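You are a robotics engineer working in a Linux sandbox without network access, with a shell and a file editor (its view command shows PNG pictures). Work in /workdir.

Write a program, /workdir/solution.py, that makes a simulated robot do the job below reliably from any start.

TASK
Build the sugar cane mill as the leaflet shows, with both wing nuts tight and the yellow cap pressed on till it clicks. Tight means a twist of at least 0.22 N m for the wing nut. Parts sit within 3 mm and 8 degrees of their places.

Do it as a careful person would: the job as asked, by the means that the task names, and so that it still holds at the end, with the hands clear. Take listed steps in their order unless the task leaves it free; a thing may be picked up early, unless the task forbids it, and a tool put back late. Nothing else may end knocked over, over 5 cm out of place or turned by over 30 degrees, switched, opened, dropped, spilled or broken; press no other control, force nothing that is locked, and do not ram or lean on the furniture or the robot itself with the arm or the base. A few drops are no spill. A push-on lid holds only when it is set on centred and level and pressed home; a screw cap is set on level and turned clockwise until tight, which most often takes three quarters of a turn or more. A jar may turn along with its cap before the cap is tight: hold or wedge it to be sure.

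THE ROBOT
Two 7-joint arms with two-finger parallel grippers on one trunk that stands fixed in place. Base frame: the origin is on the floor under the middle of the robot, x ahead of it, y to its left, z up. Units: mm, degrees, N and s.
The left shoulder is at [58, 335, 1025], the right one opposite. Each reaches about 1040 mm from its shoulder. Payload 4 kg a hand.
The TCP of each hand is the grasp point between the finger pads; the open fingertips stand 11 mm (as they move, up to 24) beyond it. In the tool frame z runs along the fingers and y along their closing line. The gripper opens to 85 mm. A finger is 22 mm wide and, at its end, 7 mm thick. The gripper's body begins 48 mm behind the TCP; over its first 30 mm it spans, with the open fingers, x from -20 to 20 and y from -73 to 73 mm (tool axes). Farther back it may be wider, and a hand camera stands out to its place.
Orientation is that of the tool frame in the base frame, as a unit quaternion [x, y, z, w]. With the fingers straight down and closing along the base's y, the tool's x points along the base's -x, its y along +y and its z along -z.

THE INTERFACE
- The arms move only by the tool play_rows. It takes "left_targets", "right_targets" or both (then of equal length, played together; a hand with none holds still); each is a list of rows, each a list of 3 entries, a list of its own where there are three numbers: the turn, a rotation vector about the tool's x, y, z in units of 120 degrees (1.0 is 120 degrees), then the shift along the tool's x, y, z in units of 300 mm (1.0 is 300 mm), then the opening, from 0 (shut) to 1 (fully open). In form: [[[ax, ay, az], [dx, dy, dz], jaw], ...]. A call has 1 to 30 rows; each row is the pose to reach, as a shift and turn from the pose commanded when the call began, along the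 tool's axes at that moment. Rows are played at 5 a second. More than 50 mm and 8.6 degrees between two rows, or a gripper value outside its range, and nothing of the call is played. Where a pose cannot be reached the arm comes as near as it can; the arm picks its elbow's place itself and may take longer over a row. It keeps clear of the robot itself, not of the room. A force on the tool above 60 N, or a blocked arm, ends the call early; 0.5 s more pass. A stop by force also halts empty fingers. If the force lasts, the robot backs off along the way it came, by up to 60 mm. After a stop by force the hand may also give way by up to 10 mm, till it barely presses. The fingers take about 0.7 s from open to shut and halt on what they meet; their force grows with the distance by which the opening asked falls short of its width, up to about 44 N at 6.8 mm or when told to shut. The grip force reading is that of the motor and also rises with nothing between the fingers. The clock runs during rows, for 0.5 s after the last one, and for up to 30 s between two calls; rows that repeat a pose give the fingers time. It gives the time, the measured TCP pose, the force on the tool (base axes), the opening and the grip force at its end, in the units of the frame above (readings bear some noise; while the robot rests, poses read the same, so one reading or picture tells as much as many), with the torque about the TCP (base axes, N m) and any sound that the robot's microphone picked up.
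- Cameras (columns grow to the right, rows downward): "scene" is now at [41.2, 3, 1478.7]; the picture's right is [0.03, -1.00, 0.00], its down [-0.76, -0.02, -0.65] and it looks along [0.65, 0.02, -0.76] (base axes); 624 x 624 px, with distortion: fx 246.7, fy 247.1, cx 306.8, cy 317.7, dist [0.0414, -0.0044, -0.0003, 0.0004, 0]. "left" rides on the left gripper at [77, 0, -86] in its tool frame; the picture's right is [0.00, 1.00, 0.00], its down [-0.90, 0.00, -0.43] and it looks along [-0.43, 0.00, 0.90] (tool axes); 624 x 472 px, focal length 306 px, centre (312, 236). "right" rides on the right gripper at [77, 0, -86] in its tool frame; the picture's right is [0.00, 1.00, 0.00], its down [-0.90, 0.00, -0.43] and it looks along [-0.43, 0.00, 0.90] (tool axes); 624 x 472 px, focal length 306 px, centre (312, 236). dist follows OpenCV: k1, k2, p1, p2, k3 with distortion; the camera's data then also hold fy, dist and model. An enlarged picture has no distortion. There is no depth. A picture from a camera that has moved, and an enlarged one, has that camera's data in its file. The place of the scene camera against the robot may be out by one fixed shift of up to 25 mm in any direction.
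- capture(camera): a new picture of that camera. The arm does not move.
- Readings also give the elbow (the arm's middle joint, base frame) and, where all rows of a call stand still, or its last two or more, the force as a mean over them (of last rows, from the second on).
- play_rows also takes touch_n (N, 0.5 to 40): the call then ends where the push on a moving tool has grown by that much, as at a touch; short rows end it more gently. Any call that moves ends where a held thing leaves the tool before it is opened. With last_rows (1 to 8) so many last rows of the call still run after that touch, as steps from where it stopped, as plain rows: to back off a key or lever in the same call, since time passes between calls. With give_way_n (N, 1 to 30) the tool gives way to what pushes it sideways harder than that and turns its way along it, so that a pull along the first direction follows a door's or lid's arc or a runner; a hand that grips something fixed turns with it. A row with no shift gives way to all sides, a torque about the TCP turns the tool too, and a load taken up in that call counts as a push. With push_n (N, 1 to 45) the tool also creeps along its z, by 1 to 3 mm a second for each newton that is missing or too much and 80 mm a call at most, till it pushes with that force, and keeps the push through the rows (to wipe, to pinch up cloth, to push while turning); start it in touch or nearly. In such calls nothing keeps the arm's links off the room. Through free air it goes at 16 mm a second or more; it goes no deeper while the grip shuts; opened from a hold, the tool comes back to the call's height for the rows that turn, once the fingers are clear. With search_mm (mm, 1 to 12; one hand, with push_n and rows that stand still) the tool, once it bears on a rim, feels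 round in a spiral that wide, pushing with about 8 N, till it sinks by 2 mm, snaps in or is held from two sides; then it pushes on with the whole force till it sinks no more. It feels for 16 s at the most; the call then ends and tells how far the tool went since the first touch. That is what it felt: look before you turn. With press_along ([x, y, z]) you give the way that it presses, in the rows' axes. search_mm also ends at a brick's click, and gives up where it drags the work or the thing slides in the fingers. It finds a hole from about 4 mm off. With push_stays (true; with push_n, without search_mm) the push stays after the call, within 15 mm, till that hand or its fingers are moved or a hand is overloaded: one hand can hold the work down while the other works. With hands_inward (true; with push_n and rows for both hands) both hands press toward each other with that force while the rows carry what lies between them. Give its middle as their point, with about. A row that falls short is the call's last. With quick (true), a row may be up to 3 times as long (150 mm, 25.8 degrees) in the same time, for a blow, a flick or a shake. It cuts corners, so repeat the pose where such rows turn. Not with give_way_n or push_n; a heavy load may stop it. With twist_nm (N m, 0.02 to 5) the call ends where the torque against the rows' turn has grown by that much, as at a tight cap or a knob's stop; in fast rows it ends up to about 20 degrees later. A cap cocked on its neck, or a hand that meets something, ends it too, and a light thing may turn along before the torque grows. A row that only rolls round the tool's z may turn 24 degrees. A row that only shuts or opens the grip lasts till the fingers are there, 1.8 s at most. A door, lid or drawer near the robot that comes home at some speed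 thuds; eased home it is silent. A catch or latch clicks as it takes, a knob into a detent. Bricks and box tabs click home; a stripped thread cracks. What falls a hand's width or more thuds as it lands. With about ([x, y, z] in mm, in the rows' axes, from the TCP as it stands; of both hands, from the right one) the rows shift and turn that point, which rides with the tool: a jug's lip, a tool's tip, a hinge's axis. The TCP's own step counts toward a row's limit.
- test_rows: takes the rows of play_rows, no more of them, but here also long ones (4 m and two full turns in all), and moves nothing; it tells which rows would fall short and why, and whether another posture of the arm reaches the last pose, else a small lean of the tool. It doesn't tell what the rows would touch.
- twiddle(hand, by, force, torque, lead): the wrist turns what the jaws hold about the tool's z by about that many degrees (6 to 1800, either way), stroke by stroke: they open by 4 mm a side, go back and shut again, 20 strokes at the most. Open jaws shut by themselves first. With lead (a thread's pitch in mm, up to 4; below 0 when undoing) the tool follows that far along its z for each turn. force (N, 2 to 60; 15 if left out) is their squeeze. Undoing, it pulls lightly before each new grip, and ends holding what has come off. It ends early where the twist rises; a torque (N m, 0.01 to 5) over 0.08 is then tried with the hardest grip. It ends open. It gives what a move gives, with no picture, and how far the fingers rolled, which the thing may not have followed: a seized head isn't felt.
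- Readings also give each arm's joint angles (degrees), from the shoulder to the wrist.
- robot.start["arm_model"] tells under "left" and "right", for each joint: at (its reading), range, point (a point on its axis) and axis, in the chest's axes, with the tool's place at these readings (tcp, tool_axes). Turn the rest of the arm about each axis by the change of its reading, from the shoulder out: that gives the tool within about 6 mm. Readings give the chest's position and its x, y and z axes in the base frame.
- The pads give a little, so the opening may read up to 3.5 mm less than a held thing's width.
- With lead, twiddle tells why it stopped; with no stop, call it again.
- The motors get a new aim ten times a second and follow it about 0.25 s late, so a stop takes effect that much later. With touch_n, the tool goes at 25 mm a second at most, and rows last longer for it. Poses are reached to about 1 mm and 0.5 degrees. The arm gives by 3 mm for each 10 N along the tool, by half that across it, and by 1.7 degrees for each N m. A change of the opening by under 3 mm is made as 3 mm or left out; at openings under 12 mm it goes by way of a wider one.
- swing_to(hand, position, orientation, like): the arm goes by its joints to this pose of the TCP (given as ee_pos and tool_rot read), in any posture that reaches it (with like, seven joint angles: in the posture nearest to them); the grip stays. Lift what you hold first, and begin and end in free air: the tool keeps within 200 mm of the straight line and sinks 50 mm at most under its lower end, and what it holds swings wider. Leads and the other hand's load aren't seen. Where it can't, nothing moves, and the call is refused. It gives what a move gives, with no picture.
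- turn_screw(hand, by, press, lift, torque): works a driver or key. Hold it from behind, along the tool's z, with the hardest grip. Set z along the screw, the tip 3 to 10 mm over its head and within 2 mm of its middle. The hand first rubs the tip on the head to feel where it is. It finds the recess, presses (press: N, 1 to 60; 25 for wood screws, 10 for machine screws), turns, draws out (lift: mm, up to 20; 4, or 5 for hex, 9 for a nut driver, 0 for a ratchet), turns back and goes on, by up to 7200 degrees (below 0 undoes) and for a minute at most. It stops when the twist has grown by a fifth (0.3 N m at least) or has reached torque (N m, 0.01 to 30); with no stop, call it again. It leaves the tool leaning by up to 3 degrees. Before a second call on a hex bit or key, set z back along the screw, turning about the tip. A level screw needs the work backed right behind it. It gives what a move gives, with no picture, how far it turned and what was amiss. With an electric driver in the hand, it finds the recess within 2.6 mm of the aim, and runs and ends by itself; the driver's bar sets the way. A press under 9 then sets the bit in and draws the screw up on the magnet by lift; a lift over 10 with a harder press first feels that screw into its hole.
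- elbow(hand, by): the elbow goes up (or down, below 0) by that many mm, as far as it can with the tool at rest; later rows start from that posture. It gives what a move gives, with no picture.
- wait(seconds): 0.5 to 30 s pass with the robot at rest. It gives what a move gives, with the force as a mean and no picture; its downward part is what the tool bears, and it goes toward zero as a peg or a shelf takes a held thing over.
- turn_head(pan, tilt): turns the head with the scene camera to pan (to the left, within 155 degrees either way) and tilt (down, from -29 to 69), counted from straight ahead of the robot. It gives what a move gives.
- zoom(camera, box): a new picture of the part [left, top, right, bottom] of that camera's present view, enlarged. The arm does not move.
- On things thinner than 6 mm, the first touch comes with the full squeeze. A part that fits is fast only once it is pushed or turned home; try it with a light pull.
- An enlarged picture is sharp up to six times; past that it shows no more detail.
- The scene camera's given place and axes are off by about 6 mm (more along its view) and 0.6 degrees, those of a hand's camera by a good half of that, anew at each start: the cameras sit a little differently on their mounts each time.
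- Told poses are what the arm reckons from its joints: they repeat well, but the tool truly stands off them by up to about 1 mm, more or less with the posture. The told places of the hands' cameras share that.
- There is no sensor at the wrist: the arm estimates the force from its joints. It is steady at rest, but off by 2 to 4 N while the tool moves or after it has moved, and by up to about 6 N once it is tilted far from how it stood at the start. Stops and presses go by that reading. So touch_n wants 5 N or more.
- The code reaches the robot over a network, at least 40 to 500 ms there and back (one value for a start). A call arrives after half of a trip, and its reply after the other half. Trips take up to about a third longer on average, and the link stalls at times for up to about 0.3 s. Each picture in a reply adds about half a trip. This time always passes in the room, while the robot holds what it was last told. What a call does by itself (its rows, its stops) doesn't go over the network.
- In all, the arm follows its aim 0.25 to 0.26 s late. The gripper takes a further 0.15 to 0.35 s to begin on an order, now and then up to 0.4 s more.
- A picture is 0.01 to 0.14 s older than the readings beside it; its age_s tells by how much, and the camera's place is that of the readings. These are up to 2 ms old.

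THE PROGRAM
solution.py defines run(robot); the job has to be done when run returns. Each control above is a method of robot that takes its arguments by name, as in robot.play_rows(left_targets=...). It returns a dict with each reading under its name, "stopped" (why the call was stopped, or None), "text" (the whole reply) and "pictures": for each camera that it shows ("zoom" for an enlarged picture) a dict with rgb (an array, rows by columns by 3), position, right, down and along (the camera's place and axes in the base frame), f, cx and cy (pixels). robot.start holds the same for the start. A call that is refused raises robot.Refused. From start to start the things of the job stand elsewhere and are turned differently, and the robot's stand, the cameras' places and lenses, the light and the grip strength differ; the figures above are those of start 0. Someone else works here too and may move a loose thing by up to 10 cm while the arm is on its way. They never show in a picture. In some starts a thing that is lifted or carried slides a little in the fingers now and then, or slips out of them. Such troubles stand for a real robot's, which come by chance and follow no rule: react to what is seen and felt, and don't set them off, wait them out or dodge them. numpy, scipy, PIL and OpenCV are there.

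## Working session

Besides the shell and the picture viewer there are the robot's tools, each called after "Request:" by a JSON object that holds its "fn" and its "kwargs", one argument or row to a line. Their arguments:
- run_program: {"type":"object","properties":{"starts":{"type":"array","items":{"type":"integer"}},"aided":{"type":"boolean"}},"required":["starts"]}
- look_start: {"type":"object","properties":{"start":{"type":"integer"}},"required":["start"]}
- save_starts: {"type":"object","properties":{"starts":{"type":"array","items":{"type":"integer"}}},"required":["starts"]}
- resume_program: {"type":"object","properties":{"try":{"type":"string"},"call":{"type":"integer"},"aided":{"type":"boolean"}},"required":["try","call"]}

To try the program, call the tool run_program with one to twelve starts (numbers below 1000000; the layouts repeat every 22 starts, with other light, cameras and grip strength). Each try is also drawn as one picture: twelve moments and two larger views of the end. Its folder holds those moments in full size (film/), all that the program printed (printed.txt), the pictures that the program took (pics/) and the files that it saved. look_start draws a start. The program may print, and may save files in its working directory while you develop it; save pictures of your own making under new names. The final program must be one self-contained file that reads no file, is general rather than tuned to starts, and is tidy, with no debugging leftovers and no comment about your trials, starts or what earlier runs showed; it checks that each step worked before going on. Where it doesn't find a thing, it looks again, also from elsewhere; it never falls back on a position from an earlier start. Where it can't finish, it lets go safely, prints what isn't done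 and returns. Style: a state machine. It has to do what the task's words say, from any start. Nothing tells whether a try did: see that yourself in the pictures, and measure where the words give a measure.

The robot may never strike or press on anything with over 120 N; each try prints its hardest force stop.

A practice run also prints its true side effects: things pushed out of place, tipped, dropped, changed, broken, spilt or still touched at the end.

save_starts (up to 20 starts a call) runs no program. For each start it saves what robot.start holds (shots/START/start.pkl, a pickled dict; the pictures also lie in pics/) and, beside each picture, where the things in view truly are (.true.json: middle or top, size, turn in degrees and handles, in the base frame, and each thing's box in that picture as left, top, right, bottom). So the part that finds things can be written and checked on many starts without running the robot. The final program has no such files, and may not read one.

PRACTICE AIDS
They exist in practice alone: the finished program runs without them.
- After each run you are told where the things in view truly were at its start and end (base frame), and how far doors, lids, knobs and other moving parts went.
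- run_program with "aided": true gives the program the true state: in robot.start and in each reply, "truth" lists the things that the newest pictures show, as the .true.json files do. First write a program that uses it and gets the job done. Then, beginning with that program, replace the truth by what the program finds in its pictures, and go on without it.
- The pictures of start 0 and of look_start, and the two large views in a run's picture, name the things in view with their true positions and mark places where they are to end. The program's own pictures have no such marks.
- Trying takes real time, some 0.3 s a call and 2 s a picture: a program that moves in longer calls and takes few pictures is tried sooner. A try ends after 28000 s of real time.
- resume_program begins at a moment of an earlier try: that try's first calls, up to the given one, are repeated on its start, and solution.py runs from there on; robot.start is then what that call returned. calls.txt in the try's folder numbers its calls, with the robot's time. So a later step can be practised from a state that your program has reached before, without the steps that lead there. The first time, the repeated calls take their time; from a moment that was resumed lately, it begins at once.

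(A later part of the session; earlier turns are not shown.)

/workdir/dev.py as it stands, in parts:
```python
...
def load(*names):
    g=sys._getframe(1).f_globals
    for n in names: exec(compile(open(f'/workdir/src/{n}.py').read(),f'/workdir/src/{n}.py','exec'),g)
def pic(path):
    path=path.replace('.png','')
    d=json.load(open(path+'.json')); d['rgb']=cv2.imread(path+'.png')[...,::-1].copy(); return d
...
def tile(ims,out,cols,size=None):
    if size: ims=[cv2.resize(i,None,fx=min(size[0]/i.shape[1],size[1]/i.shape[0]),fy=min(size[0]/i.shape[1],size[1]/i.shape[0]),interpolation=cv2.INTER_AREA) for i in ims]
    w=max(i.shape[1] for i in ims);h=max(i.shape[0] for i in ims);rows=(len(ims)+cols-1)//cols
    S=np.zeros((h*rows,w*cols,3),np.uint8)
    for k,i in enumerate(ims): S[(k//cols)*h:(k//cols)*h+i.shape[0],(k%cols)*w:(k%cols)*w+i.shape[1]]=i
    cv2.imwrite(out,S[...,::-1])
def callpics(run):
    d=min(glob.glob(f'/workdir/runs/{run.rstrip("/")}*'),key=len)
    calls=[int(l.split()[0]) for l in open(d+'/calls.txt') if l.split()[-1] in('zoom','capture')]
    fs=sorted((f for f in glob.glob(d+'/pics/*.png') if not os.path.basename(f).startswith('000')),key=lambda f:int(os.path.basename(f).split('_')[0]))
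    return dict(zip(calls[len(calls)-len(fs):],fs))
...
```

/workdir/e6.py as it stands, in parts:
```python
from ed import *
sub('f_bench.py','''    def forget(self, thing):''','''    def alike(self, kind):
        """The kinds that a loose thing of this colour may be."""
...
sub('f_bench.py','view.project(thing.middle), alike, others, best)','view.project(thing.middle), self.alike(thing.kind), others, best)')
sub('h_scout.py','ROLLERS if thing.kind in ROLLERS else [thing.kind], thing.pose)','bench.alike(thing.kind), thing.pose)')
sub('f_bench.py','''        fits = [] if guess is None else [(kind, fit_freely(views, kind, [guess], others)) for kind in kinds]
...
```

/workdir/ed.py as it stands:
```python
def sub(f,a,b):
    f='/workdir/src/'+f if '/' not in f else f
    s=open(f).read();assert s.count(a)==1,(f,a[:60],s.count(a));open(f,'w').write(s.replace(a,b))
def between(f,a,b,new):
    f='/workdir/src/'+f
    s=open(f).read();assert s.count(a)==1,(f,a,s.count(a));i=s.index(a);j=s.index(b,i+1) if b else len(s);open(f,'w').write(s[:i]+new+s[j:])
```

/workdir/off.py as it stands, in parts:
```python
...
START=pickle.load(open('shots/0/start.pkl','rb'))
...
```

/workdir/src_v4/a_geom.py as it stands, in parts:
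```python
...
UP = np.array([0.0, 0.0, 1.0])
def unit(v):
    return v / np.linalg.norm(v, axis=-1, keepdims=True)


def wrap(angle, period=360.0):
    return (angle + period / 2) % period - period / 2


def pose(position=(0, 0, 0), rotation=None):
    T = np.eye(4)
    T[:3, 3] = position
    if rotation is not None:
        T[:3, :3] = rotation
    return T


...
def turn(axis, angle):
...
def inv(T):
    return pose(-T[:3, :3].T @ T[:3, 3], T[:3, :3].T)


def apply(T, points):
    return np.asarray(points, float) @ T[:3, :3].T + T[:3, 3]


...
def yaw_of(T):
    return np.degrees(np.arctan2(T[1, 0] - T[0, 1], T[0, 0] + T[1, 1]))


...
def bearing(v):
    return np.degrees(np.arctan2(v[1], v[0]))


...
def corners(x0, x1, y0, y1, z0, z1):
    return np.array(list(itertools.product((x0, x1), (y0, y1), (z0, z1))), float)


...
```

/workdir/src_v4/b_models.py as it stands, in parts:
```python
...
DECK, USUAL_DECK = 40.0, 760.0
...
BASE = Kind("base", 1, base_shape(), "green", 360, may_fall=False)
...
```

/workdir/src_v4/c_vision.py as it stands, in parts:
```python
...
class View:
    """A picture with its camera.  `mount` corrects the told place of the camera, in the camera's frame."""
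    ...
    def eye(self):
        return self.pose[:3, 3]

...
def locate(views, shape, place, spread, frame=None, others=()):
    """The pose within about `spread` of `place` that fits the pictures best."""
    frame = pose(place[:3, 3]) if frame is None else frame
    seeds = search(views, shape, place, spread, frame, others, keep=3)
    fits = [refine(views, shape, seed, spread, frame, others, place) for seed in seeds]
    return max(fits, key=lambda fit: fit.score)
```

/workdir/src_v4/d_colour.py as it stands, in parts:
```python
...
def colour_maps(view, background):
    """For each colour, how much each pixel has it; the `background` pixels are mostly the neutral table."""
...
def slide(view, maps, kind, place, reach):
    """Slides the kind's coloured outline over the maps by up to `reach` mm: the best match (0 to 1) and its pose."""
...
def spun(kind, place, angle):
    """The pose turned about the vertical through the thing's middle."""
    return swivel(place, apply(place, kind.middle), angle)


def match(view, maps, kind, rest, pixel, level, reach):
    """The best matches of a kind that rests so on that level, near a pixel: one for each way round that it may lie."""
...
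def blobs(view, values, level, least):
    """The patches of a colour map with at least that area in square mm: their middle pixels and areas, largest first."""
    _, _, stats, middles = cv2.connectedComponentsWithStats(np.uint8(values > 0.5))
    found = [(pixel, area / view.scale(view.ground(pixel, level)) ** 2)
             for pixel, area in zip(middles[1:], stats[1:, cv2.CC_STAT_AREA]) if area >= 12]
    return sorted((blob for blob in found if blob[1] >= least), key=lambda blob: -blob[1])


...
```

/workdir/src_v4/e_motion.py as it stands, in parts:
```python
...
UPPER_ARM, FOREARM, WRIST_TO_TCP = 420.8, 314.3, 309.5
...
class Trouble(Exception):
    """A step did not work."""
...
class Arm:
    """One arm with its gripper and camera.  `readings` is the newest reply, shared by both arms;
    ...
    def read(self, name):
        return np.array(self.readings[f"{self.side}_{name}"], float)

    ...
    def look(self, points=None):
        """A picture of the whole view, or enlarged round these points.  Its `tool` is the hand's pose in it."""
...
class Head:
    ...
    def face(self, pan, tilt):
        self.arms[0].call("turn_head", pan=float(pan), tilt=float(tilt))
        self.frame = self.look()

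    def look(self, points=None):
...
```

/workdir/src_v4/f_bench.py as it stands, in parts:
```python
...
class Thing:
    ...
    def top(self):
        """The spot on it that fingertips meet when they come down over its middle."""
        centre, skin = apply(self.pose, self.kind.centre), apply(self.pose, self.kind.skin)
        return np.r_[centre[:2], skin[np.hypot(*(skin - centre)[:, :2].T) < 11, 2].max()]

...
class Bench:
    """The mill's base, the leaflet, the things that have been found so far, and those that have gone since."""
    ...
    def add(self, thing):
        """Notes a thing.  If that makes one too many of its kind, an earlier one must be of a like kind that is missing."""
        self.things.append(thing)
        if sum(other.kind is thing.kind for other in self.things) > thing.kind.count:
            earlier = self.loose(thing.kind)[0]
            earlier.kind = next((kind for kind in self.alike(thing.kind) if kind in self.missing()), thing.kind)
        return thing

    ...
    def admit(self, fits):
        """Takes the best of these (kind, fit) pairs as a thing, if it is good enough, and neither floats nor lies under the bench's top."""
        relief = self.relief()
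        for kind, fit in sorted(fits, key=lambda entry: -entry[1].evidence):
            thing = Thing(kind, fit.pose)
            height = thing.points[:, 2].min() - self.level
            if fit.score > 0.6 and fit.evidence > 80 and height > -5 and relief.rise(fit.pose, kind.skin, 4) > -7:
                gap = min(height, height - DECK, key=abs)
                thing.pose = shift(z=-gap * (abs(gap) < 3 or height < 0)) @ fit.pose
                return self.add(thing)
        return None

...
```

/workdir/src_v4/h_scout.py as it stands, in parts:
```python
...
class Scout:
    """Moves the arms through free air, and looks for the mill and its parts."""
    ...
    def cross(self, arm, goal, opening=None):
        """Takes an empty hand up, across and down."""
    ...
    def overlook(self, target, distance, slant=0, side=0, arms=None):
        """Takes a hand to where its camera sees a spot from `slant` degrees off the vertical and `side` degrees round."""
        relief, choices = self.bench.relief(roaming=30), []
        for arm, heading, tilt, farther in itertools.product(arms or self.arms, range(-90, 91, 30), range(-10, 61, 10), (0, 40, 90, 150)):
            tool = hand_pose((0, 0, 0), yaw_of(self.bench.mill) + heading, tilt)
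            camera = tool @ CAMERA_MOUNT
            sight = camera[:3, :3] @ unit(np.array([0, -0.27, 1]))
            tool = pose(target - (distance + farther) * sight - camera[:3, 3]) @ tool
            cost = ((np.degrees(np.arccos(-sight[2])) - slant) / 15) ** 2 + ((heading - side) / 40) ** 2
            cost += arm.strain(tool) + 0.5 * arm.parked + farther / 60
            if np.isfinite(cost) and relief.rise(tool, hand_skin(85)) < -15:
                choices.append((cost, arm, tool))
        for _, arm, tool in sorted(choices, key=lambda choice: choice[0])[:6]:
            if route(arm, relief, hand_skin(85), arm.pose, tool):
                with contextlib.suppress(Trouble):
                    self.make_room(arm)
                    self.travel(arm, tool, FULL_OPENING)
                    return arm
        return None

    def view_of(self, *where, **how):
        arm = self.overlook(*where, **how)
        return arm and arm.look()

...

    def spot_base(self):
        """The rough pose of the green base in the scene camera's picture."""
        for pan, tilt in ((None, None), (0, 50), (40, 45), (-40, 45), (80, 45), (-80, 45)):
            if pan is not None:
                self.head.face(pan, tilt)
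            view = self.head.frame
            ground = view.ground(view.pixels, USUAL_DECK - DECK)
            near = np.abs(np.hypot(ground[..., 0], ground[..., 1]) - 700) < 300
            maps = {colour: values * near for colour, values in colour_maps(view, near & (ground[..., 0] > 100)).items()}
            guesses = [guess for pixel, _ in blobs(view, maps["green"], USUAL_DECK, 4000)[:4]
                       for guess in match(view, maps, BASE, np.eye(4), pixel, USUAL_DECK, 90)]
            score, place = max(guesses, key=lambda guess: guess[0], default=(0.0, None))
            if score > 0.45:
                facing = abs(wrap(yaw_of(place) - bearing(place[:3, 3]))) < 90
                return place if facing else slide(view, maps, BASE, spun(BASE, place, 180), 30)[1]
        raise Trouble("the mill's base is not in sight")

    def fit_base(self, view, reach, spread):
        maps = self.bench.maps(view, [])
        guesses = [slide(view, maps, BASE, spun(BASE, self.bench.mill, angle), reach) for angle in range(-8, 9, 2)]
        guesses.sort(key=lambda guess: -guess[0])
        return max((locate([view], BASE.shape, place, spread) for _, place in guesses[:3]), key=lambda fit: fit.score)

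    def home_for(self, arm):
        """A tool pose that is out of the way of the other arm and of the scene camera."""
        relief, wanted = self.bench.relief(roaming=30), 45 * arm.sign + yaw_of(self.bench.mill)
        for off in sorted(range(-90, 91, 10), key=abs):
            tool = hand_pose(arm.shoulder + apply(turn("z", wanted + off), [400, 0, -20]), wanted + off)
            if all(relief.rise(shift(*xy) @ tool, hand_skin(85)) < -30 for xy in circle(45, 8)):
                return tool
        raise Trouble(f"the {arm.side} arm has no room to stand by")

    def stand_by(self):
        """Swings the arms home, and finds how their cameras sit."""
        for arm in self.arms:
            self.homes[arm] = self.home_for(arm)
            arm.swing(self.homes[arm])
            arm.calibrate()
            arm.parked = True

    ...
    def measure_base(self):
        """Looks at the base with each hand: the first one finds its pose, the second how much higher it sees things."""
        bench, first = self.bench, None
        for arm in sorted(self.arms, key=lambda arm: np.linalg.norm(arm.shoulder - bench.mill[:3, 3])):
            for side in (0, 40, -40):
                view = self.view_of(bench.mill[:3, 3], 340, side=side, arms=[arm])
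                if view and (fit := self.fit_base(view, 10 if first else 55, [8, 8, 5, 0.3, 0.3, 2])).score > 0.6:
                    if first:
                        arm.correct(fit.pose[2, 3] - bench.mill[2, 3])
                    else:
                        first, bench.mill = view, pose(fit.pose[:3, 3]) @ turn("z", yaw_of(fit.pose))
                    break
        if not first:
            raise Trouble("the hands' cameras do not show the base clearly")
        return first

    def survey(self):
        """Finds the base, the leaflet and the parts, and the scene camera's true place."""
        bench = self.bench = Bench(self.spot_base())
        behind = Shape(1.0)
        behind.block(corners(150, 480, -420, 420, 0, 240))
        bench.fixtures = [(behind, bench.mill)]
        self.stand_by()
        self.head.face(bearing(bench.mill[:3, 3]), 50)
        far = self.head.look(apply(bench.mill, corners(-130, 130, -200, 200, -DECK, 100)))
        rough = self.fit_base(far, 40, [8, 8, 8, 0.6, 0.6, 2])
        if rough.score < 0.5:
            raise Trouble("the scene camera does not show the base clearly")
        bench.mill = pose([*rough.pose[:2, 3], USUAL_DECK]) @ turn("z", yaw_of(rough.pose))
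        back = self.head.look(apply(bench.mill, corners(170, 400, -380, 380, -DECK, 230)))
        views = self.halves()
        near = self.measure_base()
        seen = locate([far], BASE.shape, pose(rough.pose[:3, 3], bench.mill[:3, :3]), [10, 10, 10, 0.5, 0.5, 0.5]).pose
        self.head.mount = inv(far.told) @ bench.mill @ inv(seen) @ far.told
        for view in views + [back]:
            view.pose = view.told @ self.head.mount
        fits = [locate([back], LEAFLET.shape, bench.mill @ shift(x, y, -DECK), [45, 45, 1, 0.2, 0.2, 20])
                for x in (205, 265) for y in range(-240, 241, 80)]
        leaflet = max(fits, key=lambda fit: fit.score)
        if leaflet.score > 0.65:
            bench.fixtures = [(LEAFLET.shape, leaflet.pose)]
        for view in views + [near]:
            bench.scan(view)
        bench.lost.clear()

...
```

```bash
cd /workdir; cat runs/033_start21/calls.txt | head -12; ls runs/033_start21/pics; python - <<'E'
from dev import *
fs=sorted(glob.glob('runs/033_start21/pics/*.png'))
fs=[f for f in fs if 'scene' in f or f==fs[-1]]
print(fs);tile([pic(f)['rgb'] for f in fs],'/tmp/a.png',3,(520,520))
E
```

```text
1 8.7 s swing_to
2 10.3 s play_rows
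3 10.3 s zoom
4 18.7 s swing_to
5 20.1 s play_rows
6 20.1 s zoom
7 21.8 s turn_head
8 21.8 s capture
9 22.0 s zoom
000_left.json
000_left.png
000_right.json
000_right.png
000_scene.json
000_scene.png
004_zoom.json
004_zoom.png
008_zoom.json
008_zoom.png
010_scene.json
010_scene.png
011_zoom.json
011_zoom.png
['runs/033_start21/pics/000_scene.png', 'runs/033_start21/pics/010_scene.png', 'runs/033_start21/pics/011_zoom.png']
```

View /tmp/a.png

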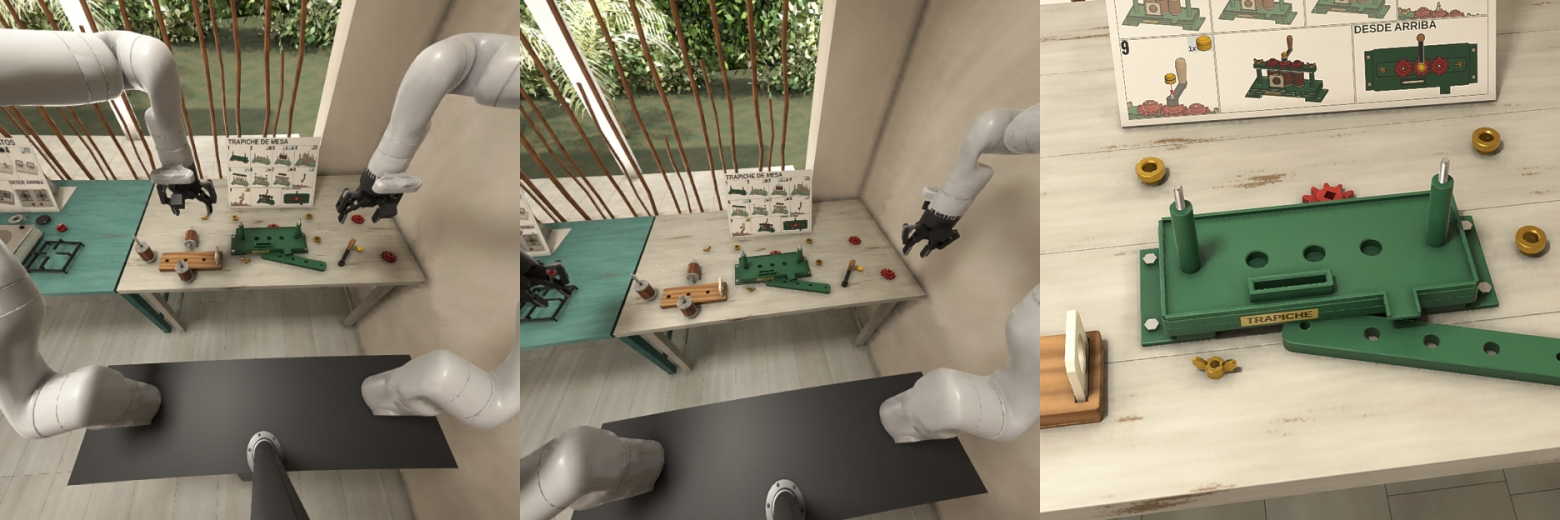

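```bash
cd /workdir && cat src/d_colour.py | sed -n 40,125p; cat > v8.py <<'E'
from off import *
d='runs/033_start21/pics/'
class H: pass
sc=Scout.__new__(Scout);sc.head=H();sc.head.frame=View(pic(d+'000_scene'))
p=sc.spot_base();print(p[:3,3],yaw_of(p))
sc.bench=Bench(p);far=View(pic(d+'011_zoom'));f=sc.fit_base(far,40,[8,8,8,.6,.6,2]);print(f.score,f.pose[:3,3],yaw_of(f.pose))
maps=sc.bench.maps(far,[])
for a in range(-24,25,4):
    s,q=slide(far,maps,BASE,spun(BASE,p,a),40);g=locate([far],BASE.shape,q,[8,8,8,.6,.6,2]);print(a,round(s,2),q[:2,3],round(g.score,2),g.pose[:3,3],round(yaw_of(g.pose),1))
E
python v8.py
```

```text
def widened(mask, pixels):
    size = 2 * max(1, int(round(pixels))) + 1
    return cv2.dilate(np.uint8(mask), cv2.getStructuringElement(cv2.MORPH_ELLIPSE, (size, size))) > 0


def cover(view, bodies, margin, colours=None):
    """The pixels that these bodies cover, and those within `margin` pixels of them."""
    canvas = np.zeros(view.size[::-1], np.uint8)
    for shape, place in bodies:
        paint(view, shape, place, canvas, colours=colours)
    return widened(canvas, margin) if margin > 0 else ~widened(canvas == 0, -margin)


def window(image, low, high):
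    """A part of a colour map, which may reach over its border."""
    size = tuple(int(n) for n in high - low)
    return cv2.warpAffine(image, np.c_[np.eye(2), -low], size, flags=cv2.INTER_NEAREST, borderValue=UNSEEN)


def slide(view, maps, kind, place, reach):
    """Slides the kind's coloured outline over the maps by up to `reach` mm: the best match (0 to 1) and its pose."""
    middle = apply(place, kind.middle)
    scale = view.scale(middle)
    pixels = view.project(apply(place, kind.hull.points))
    fringe, steps = max(2.0, 3 * scale), int(reach * scale) + 1
    low, high = np.int32(pixels.min(0) - fringe - 2), np.int32(pixels.max(0) + fringe + 3)
    if np.max(high - low) > 3 * view.size[0]:
        return 0.0, place
    labels = paint(view, kind.shape, place, np.zeros((high - low)[::-1], np.uint8), low)
    response, total = 0.0, 0.0
    for number, colour in enumerate(COLOURS, 1):
        inside = labels == number
        if inside.any():
            outside = widened(inside, fringe) & ~inside
            template = inside / inside.sum() - 0.8 * outside / outside.sum()
            part = window(maps[colour], low - steps, high + steps)
            response = response + np.sqrt(inside.sum()) * cv2.matchTemplate(part, np.float32(template), cv2.TM_CCORR)
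            total += np.sqrt(inside.sum())
    if not total:
        return 0.0, place
    _, best, _, at = cv2.minMaxLoc(response)
    there = view.ground(view.project(middle) + np.array(at) - steps, middle[2])
    return best / total, pose(there - middle) @ place


def spun(kind, place, angle):
    """The pose turned about the vertical through the thing's middle."""
    return swivel(place, apply(place, kind.middle), angle)


def match(view, maps, kind, rest, pixel, level, reach):
    """The best matches of a kind that rests so on that level, near a pixel: one for each way round that it may lie."""
    middle = apply(rest, kind.middle)
    place = pose(view.ground(pixel, level + middle[2]) - middle) @ rest
    upright = abs(rest[2, 2]) > 0.99
    period = kind.outline if upright else 360
    step = min(30.0, 900 / kind.radius, period / 3 or 1)

    def best_of(place, angles, reach):
        return max((slide(view, maps, kind, spun(kind, place, angle), reach) for angle in angles), key=lambda m: m[0])

    best = best_of(place, np.arange(0, period or 1, step), reach)
    while period and best[0] > 0.2 and step * kind.radius > 100:
        step /= 2
        best = best_of(best[1], (-step, 0, step), 8)
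    others = [180] if not upright else np.arange(period, kind.period, period) if period else []
    return [best] + [best_of(best[1], [angle], reach) for angle in others]


def blobs(view, values, level, least):
    """The patches of a colour map with at least that area in square mm: their middle pixels and areas, largest first."""
    _, _, stats, middles = cv2.connectedComponentsWithStats(np.uint8(values > 0.5))
    found = [(pixel, area / view.scale(view.ground(pixel, level)) ** 2)
             for pixel, area in zip(middles[1:], stats[1:, cv2.CC_STAT_AREA]) if area >= 12]
    return sorted((blob for blob in found if blob[1] >= least), key=lambda blob: -blob[1])


def crossing(views, pixels):
    """The point nearest to the rays of these pixels, one in each view, and how far the rays miss it."""
    rays = [unit(view.ground(pixel, view.eye[2] - 100) - view.eye) for view, pixel in zip(views, pixels)]
    across = [np.eye(3) - np.outer(ray, ray) for ray in rays]
    point = np.linalg.solve(sum(across) + 1e-9 * np.eye(3), sum(flat @ view.eye for flat, view in zip(across, views)))
    return point, max(np.linalg.norm(flat @ (point - view.eye)) for flat, view in zip(across, views))


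def outline_matches(views, maps, kind, point):
[611.42 -84.27 760.  ] -16.21154792407926
0.4805610118711818 [645.01 -80.31 755.92] -6.344289047989493
-24 0.44 [622.   -72.32] 0.3 [634.11 -80.2  762.56] -40.4
-20 0.45 [634.72 -83.68] 0.31 [643.35 -81.17 751.47] -34.3
-16 0.48 [625.17 -76.49] 0.32 [633.83 -80.14 762.96] -31.2
-12 0.5 [615.43 -71.56] 0.39 [614.03 -74.15 755.55] -28.9
-8 0.52 [613.05 -69.74] 0.46 [604.66 -71.62 751.75] -21.7
-4 0.54 [613.71 -73.48] 0.48 [606.16 -74.83 753.39] -17.8
0 0.53 [609.58 -76.6 ] 0.49 [605.4  -77.24 761.78] -14.6
4 0.57 [657.96 -87.2 ] 0.4 [655.61 -82.37 748.56] -11.1
8 0.63 [654.89 -79.83] 0.48 [645.01 -80.31 755.92] -6.3
12 0.67 [643.99 -77.64] 0.79 [639.18 -80.67 756.29] 0.1
16 0.76 [638.78 -78.43] 0.78 [639.12 -80.68 756.38] 0.1
20 0.69 [640.01 -83.07] 0.78 [639.1  -80.66 756.4 ] 0.1
24 0.63 [645.8  -76.15] 0.52 [636.06 -81.88 754.  ] 6.3
```

```bash
cd /workdir && python - <<'E'
from ed import *
between('h_scout.py','    def spot_base(self)','    def home_for(self','''    def spot_base(self):
        """The rough pose of the green base in the scene camera's picture."""
        for pan, tilt in ((None, None), (0, 50), (40, 45), (-40, 45), (80, 45), (-80, 45)):
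            if pan is not None:
                self.head.face(pan, tilt)
            view = self.head.frame
            ground = view.ground(view.pixels, USUAL_DECK - DECK)
            near = np.abs(np.hypot(ground[..., 0], ground[..., 1]) - 700) < 300
            maps = {colour: values * near for colour, values in colour_maps(view, near & (ground[..., 0] > 100)).items()}
            guesses = [guess for pixel, _ in blobs(view, maps["green"], USUAL_DECK, 4000)[:4]
                       for guess in match(view, maps, BASE, np.eye(4), pixel, USUAL_DECK, 90)]
            score, place = max(guesses, key=lambda guess: guess[0], default=(0.0, None))
            if score > 0.45:
                facing = abs(wrap(yaw_of(place) - bearing(place[:3, 3]))) < 90
                return place if facing else slide(view, maps, BASE, spun(BASE, place, 180), 30)[1]
        raise Trouble("the mill's base is not in sight")

    def fit_base(self, view, reach, angles, spread):
        maps = self.bench.maps(view, [])
        guesses = [slide(view, maps, BASE, spun(BASE, self.bench.mill, angle), reach) for angle in angles]
        guesses.sort(key=lambda guess: -guess[0])
        return max((locate([view], BASE.shape, place, spread) for _, place in guesses[:4]), key=lambda fit: fit.score)

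    def close_up(self):
        """An enlarged picture of the base from the head, and the base's pose in it, which is noted; None if it is unclear."""
        view = self.head.look(apply(self.bench.mill, corners(-130, 130, -200, 200, -DECK, 100)))
        fit = self.fit_base(view, 70, range(-45, 46, 3), [8, 8, 8, 0.6, 0.6, 2.5])
        if fit.score < 0.56:
            return None
        self.bench.mill = pose([*fit.pose[:2, 3], USUAL_DECK]) @ turn("z", yaw_of(fit.pose))
        return view, fit.pose

''')
sub('h_scout.py','self.fit_base(view, 10 if first else 55, [8, 8, 5, 0.3, 0.3, 2])).score > 0.6:','self.fit_base(view, reach, range(-8, 9, 2), [8, 8, 5, 0.3, 0.3, 2])).score > 0.6:')
sub('h_scout.py','''                view = self.view_of(bench.mill[:3, 3], 340, side=side, arms=[arm])
''','''                view, reach = self.view_of(bench.mill[:3, 3], 340, side=side, arms=[arm]), 10 if first else 55
''')
between('h_scout.py','        self.stand_by()\n        self.head.face','        back = self.head.look','''        self.close_up()
        self.stand_by()
        for pan, tilt in ((0, 50), (10, 44), (-10, 56), (0, 62)):
            self.head.face(bearing(bench.mill[:3, 3]) + pan, tilt)
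            if sighting := self.close_up():
                break
        else:
            raise Trouble("the scene camera does not show the base clearly")
        far, rough = sighting
''')
sub('h_scout.py','pose(rough.pose[:3, 3], bench.mill[:3, :3])','pose(rough[:3, 3], bench.mill[:3, :3])')
sub('h_scout.py','''        for arm, heading, tilt, farther in itertools.product(arms or self.arms, range(-90, 91, 30), range(-10, 61, 10), (0, 40, 90, 150)):
''','''        ways = itertools.product(arms or self.arms, range(-90, 91, 30), range(-10, 61, 10), (0, 40, 90, 150))
        for arm, heading, tilt, farther in ways:
''')
sub('f_bench.py','''Takes the best of these (kind, fit) pairs as a thing, if it is good enough, and neither floats nor lies under the bench's top.''','''Takes the best of these (kind, fit) pairs as a thing, if it is good enough and rests on something.''')
E
cat > v9.py <<'E'
from off import *
import time
# rough base from start pictures, and the close-up on the first survey zoom of each run
for d in sorted(glob.glob('runs/03[23]*')):
    fs=sorted(glob.glob(d+'/pics/*.png'));z=[f for f in fs if 'zoom' in f][2]
    class H: pass
    sc=Scout.__new__(Scout);sc.head=H();sc.head.frame=View(pic(d+'/pics/000_scene'))
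    try: p=sc.spot_base()
    except Exception as e: print(d,'nospot');continue
    sc.bench=Bench(p);t=time.time();f=sc.fit_base(View(pic(z)),70,range(-45,46,3),[8,8,8,.6,.6,2.5])
    print(d[5:],p[:2,3].round(),round(yaw_of(p)),'->',round(f.score,2),f.pose[:3,3].round(),round(yaw_of(f.pose),1),'%.1fs'%(time.time()-t))
E
python v9.py; ls runs/033_start20 runs/033_start20/film; cat runs/033_start20/pics/$(ls runs/033_start20/pics | grep json | tail -1) | head -c 400
```

```text
032_start46 [615.  51.] -1 -> 0.81 [613.  46. 758.] 0.1 1.7s
032_start48 [638.  53.] -3 -> 0.81 [637.  54. 757.] -0.7 1.8s
032_start49 [648. 100.] -1 -> 0.77 [638.  97. 771.] -0.3 1.8s
032_start51 [622. -63.] -1 -> 0.8 [623. -61. 758.] -0.4 1.8s
032_start52 [618.  20.] 1 -> 0.81 [622.  22. 753.] -0.3 1.6s
032_start54 [640. -60.] -1 -> 0.75 [633. -62. 763.] -0.4 1.6s
032_start58 [652. -33.] -8 -> 0.76 [641. -31. 761.] 0.0 1.6s
032_start60 [554. 466.] 44 -> 0.8 [549. 460. 766.] 44.7 1.6s
033_start20 [630.  79.] -1 -> 0.8 [631.  81. 758.] 0.2 1.7s
033_start21 [611. -84.] -16 -> 0.79 [639. -81. 756.] 0.1 1.7s
033_start44 [698.  21.] 0 -> 0.8 [690.  22. 761.] 0.0 1.7s
033_start45 [628.  58.] 0 -> 0.78 [633.  55. 748.] 0.3 1.7s
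033_start47 [641.  -7.] 0 -> 0.75 [630.  -7. 768.] 0.2 1.7s
033_start50 [ 647. -258.] 1 -> 0.77 [ 637. -254.  769.] 0.0 1.7s
033_start53 [678.  -5.] 1 -> 0.79 [670.  -4. 768.] 0.1 1.7s
033_start55 [621. -65.] -1 -> 0.83 [624. -64. 757.] -0.5 1.7s
033_start56 [639.  13.] -1 -> 0.82 [633.  15. 765.] -0.4 1.7s
033_start57 [647.  53.] 1 -> 0.78 [649.  52. 754.] 0.4 1.7s
runs/033_start20:
calls.txt
film
film.png
pics
printed.txt
solution.py

runs/033_start20/film:
00_0s.png
01_72s.png
02_115s.png
03_151s.png
04_224s.png
05_311s.png
06_434s.png
07_600s.png
08_834s.png
09_980s.png
10_1165s.png
11_1327s.png
{"position": [696.9, 141.6, 1078.3], "right": [0.7098, -0.7044, 0.004], "down": [-0.6376, -0.6401, 0.4288], "along": [-0.2995, -0.3069, -0.9034], "f": 1835.5, "cx": 326.4, "cy": 318.5, "age_s": 0.045}
```

```bash
cd /workdir && python - <<'E'
from dev import *
P=callpics('033_start20');L=[l.split() for l in open('runs/033_start20/calls.txt')]
# find runs of captures (searching)
prev=0
caps=[int(l[0]) for l in L if l[-1]=='capture']
for a in caps:
    d=json.load(open(P[a].replace('.png','.json')));print(a,os.path.basename(P[a]).split('_')[1][0],np.round(d['position']).astype(int),end=' | ')
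E
```

```text
8 s [  40   12 1478] | 15 l [ 632   80 1098] | 20 r [ 643   90 1101] | 25 l [845 212 909] | 55 r [ 697 -174  912] | 75 r [ 693 -118  921] | 97 l [544 301 976] | 115 l [562 593 977] | 133 l [721 303 975] | 152 l [557 225 927] | 170 l [516  20 888] | 192 l [767 605 889] | 276 l [868 328 911] | 290 l [836 269 888] | 377 r [ 863 -156  920] | 397 r [ 618 -354  914] | 418 r [ 519 -218  922] | 439 r [ 498 -140  912] | 448 r [ 496 -122 1043] | 451 r [ 519 -118  976] | 473 r [ 564 -162  976] | 501 r [ 524 -162  976] | 529 r [ 601 -192  903] | 548 r [ 751 -236  914] | 
```

```bash
cd /workdir && sed -n 438,532p runs/033_start20/calls.txt | awk '{printf "%s:%s%s ", $1,$2,substr($4,1,1)}'; python - <<'E'
from dev import *
P=callpics('033_start20');print()
for a in P:
    if 440<a<535:
        d=json.load(open(P[a].replace('.png','.json')));print(a,np.round(d['position']).astype(int),np.round(d['along'],1),end=' | ')
tile([cv2.imread('runs/033_start20/film/'+f)[:,120:520,::-1] for f in('09_980s.png','10_1165s.png')]+[pic(P[a])['rgb'] for a in (451,)],'/tmp/a.png',3,(480,420))
E
```

```text
438:981.2e 439:981.2c 440:984.7p 441:987.4p 442:988.6p 443:988.6z 444:990.8p 445:992.1p 446:993.6p 447:999.5p 448:999.6c 449:1001.5p 450:1003.3p 451:1003.4c 452:1003.5z 453:1004.3p 454:1006.2p 455:1006.3z 456:1007.1p 457:1009.6p 458:1009.7z 459:1040.5p 460:1043.8p 461:1046.6p 462:1047.9p 463:1048.0z 464:1051.9p 465:1051.9z 466:1053.7p 467:1054.5p 468:1056.4p 469:1057.6p 470:1059.1p 471:1064.7p 472:1069.0p 473:1069.1c 474:1069.2z 475:1070.0p 476:1072.0p 477:1072.0z 478:1072.8p 479:1075.3p 480:1075.4z 481:1106.2p 482:1110.5p 483:1112.8e 484:1115.8p 485:1116.9p 486:1117.0z 487:1123.4p 488:1124.6p 489:1131.3p 490:1135.6p 491:1138.1e 492:1138.2z 493:1140.0p 494:1141.4p 495:1143.7p 496:1144.8p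 497:1146.3p 498:1153.7p 499:1157.7p 500:1162.0p 501:1162.1c 502:1162.2z 503:1163.0p 504:1165.0p 505:1165.0z 506:1165.8p 507:1168.4p 508:1168.4z 509:1199.2p 510:1201.8p 511:1204.5p 512:1205.7p 513:1205.7z 514:1214.8p 515:1215.9p 516:1221.8p 517:1227.1p 518:1230.9e 519:1230.9z 520:1232.8p 521:1233.5p 522:1235.8p 523:1236.9p 524:1238.5p 525:1239.5p 526:1243.0p 527:1246.8p 528:1248.9e 529:1248.9c 530:1252.2p 531:1255.0p 532:1256.6p 
443 [ 498 -140  857] [ 0.1 -0.  -1. ] | 448 [ 496 -122 1043] [-0.3 -0.  -1. ] | 451 [ 519 -118  976] [-0.3 -0.  -1. ] | 452 [ 519 -118  976] [-0.3 -0.  -1. ] | 455 [ 520 -214  976] [-0.3 -0.  -1. ] | 458 [519 -21 976] [-0.3 -0.  -1. ] | 463 [523 -14 840] [-0.2 -0.3 -0.9] | 465 [506 -72 856] [ 0.1 -0.4 -0.9] | 473 [ 564 -162  976] [-0.3 -0.  -1. ] | 474 [ 564 -162  976] [-0.3 -0.  -1. ] | 477 [ 564 -258  976] [-0.3 -0.  -1. ] | 480 [564 -65 975] [-0.3 -0.  -1. ] | 486 [ 509 -167  860] [ 0.1 -0.  -1. ] | 492 [ 522 -107  924] [-0.  -0.1 -1. ] | 501 [ 524 -162  976] [-0.3  0.  -1. ] | 502 [ 524 -162  976] [-0.3  0.  -1. ] | 505 [ 524 -259  976] [-0.3  0.  -1. ] | 508 [523 -66 975] [-0.3 -0.  -1. ] | 513 [ 659 -113  791] [-0.8 -0.  -0.6] | 519 [ 602 -148  915] [ 0.4 -0.4 -0.8] | 529 [ 601 -192  903] [-0.1 -0.2 -1. ] | 533 [ 602 -192  848] [-0.1 -0.2 -1. ] | 
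```

View /tmp/a.png

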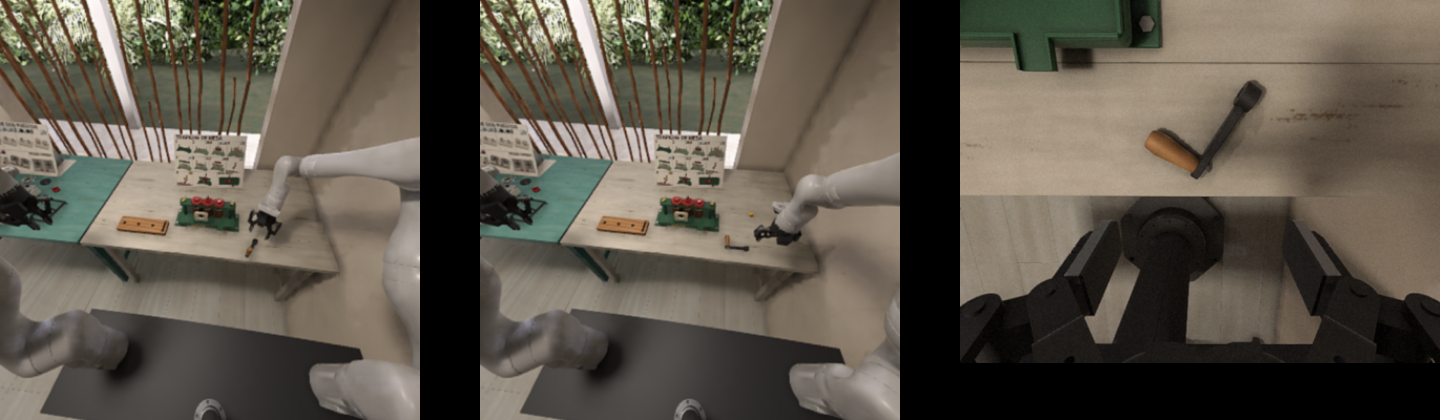

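```bash
cd /workdir && cat el.py; grep -h "upper arm" runs/0*/log.txt | grep " r play" | sed 's/stopped.*|/|/' | cut -c1-200; grep -l "upper arm" runs/0*/log.txt
```

```text
import glob,re,sys,pickle,numpy as np
X=[];Y=[];near=[]
for d in sorted(glob.glob('runs/0[2-9]*')):
    if d[5:8]<sys.argv[1]: continue
    try: L=open(d+'/log.txt').read().split('\n');mill=list(pickle.load(open(d+'/states.pkl','rb')).values())[0]['mill']
    except: continue
    prev={}
    for l in L:
        m=re.match(r' *(\d+) +[\d.]+ +([lr]) (\w+) (\d+).*?\[([-\d. ]+)\] w.*\| J \[([-\d ]+)\] nom \[([-\d ]+)\] E \[([-\d ]+)\]',l)
        if not m: continue
        J,N,E=(np.array(m.group(k).split(),int) for k in (6,7,8));s=m.group(2)
        if s in prev and m.group(3)=='play_' and int(m.group(4))>6 and J[5]>0:
            X.append(np.r_[N-prev[s][1],N[5]]);Y.append(J[2]-prev[s][0][2])
        gap=(np.linalg.inv(mill)@np.r_[E,1])[1]+592
        if s=='r' and gap<110 or 'outside' in l or 'blocked' in l: near.append((round(gap),d[5:],m.group(1),m.group(3),J.tolist(),N.tolist(),'BLOCK' if 'blocked' in l else ''))
        prev[s]=(J,N)
X=np.array(X);Y=np.array(Y);A=X[:,[0,1,3,4,5,6]]
c=np.linalg.lstsq(A,Y,rcond=None)[0];print(len(Y),c.round(2),np.std(Y),np.std(Y-A@c),np.percentile(np.abs(Y),[50,90,99]),np.percentile(np.abs(A@c),[50,90,99]))
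seen=set()
for n in sorted(near):
    if n[1] not in seen or n[-1]: print(*n);seen.add(n[1])
 474  886.3       r play_ 18  [ 462.6 -264.4  988.9] w85.1 F [ 1.  -0.6 -0.4] Tz0.03 stopped in row 13 (right hand): the arm was blocked (upper arm on something outside); the commanded pose is now the
 343  598.7       r play_ 18  [ 460.5 -251.6  992. ] w85.1 F [ 1.6 -1.7  0.1] Tz0.18 | J [137 -54  71 110  62  89 -76] nom [ 13   9   0 109   4  50 -17] E [ 312 -553 1277]
  97  292.3       r play_ 23  [481.  -67.7 788.1] w30.0 F [ 0.1  1.1 -1.1] Tz0.10 | J [-31  79 -60  95   6  40 101] nom [  1  59   0  96 -63  66 154] E [ 408 -552 1109]
  99  296.1       r play_ 14  [493.2 -69.  820.5] w30.0 F [ 0.8  1.2 -0.6] Tz0.29 | J [-32  74 -58  96  -2  39 103] nom [  1  55   0  98 -65  66 151] E [ 398 -549 1148]
runs/013_start3/log.txt
runs/014_start3/log.txt
runs/029_start36/log.txt
```

```bash
cd /workdir && cat > el2.py <<'E'
from off import *
arms={s[0]:Arm(None,s,START) for s in('left','right')}
def geo(a,N):
    pan,lift,_,bend=N[:4];T=turn('z',-a.sign*pan)@turn('y',lift);top=apply(T,UPPER_ARM*UP);w=top+apply(T@turn('y',bend),FOREARM*UP);return top,unit(w)
def psi(a,N,E):
    top,ax=geo(a,N);e=E-a.shoulder;t=top-(top@ax)*ax;return np.degrees(np.arctan2(np.cross(t,e)@ax,t@e)),np.linalg.norm(t)
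X=[];Y=[];AF=[];G=[]
for d in sorted(glob.glob('runs/02[4-9]*')+glob.glob('runs/03[0-2]*')):
    try: L=open(d+'/log.txt').read().split('\n');mill=list(pickle.load(open(d+'/states.pkl','rb')).values())[0]['mill']
    except: continue
    prev={}
    for l in L:
        m=re.match(r' *(\d+) +[\d.]+ +([lr]) (\w+) (\d+).*?\[([-\d. ]+)\] w.*\| J \[([-\d ]+)\] nom \[([-\d ]+)\] E \[([-\d ]+)\]',l)
        if not m: continue
        J,N,E=(np.array(m.group(k).split(),int) for k in (6,7,8));s=m.group(2);a=arms[s];p,R=psi(a,N,E)
        if s in prev and m.group(3)=='play_' and int(m.group(4))>6 and J[5]>0 and 'blocked' not in l: X.append(np.r_[N-prev[s][1],a.sign]);Y.append(a.sign*(p-prev[s][0]))
        if m.group(3)=='elbow' and s in prev: AF.append((prev[s][0]*a.sign,p*a.sign))
        if s=='r': G.append((round(apply(inv(mill),E)[1]+592),d[5:],m.group(1),round(p),round(R)))
        prev[s]=(p,N)
X=np.array(X);Y=np.array(Y);A=X[:,[0,1,3,4,5,6]]
c=np.linalg.lstsq(A,Y,rcond=None)[0];r=Y-A@c;print(len(Y),c.round(2),np.std(Y),np.std(r),np.percentile(np.abs(r),[90,99,100]))
AF=np.array(AF);print('elbow calls',len(AF),'before',np.percentile(np.abs(AF[:,0]),[5,50,95]),'after',np.percentile(AF[:,1]*np.sign(AF[:,0]),[5,50,95]))
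seen=set()
for g in sorted(G):
    if g[1] not in seen and len(seen)<8: seen.add(g[1]);print(g,end=' ')
E
python el2.py
```

```text
3518 [-0.16 -0.07 -0.03  0.22 -0.06 -0.18] 19.474143162510064 3.2870643969097286 [ 4.65 12.97 39.98]
elbow calls 131 before [21.92 30.72 71.18] after [ 8.91 12.21 37.64]
(48, '029_start36', '98', 60, 266) (53, '025_start2', '128', 36, 266) (107, '032_start46', '459', 14, 149) (111, '028_start15', '367', 55, 292) (118, '032_start49', '403', 5, 270) (121, '029_start40', '386', 12, 293) (130, '025_start12', '169', 1, 287) (147, '026_start17', '454', 25, 232) 
```

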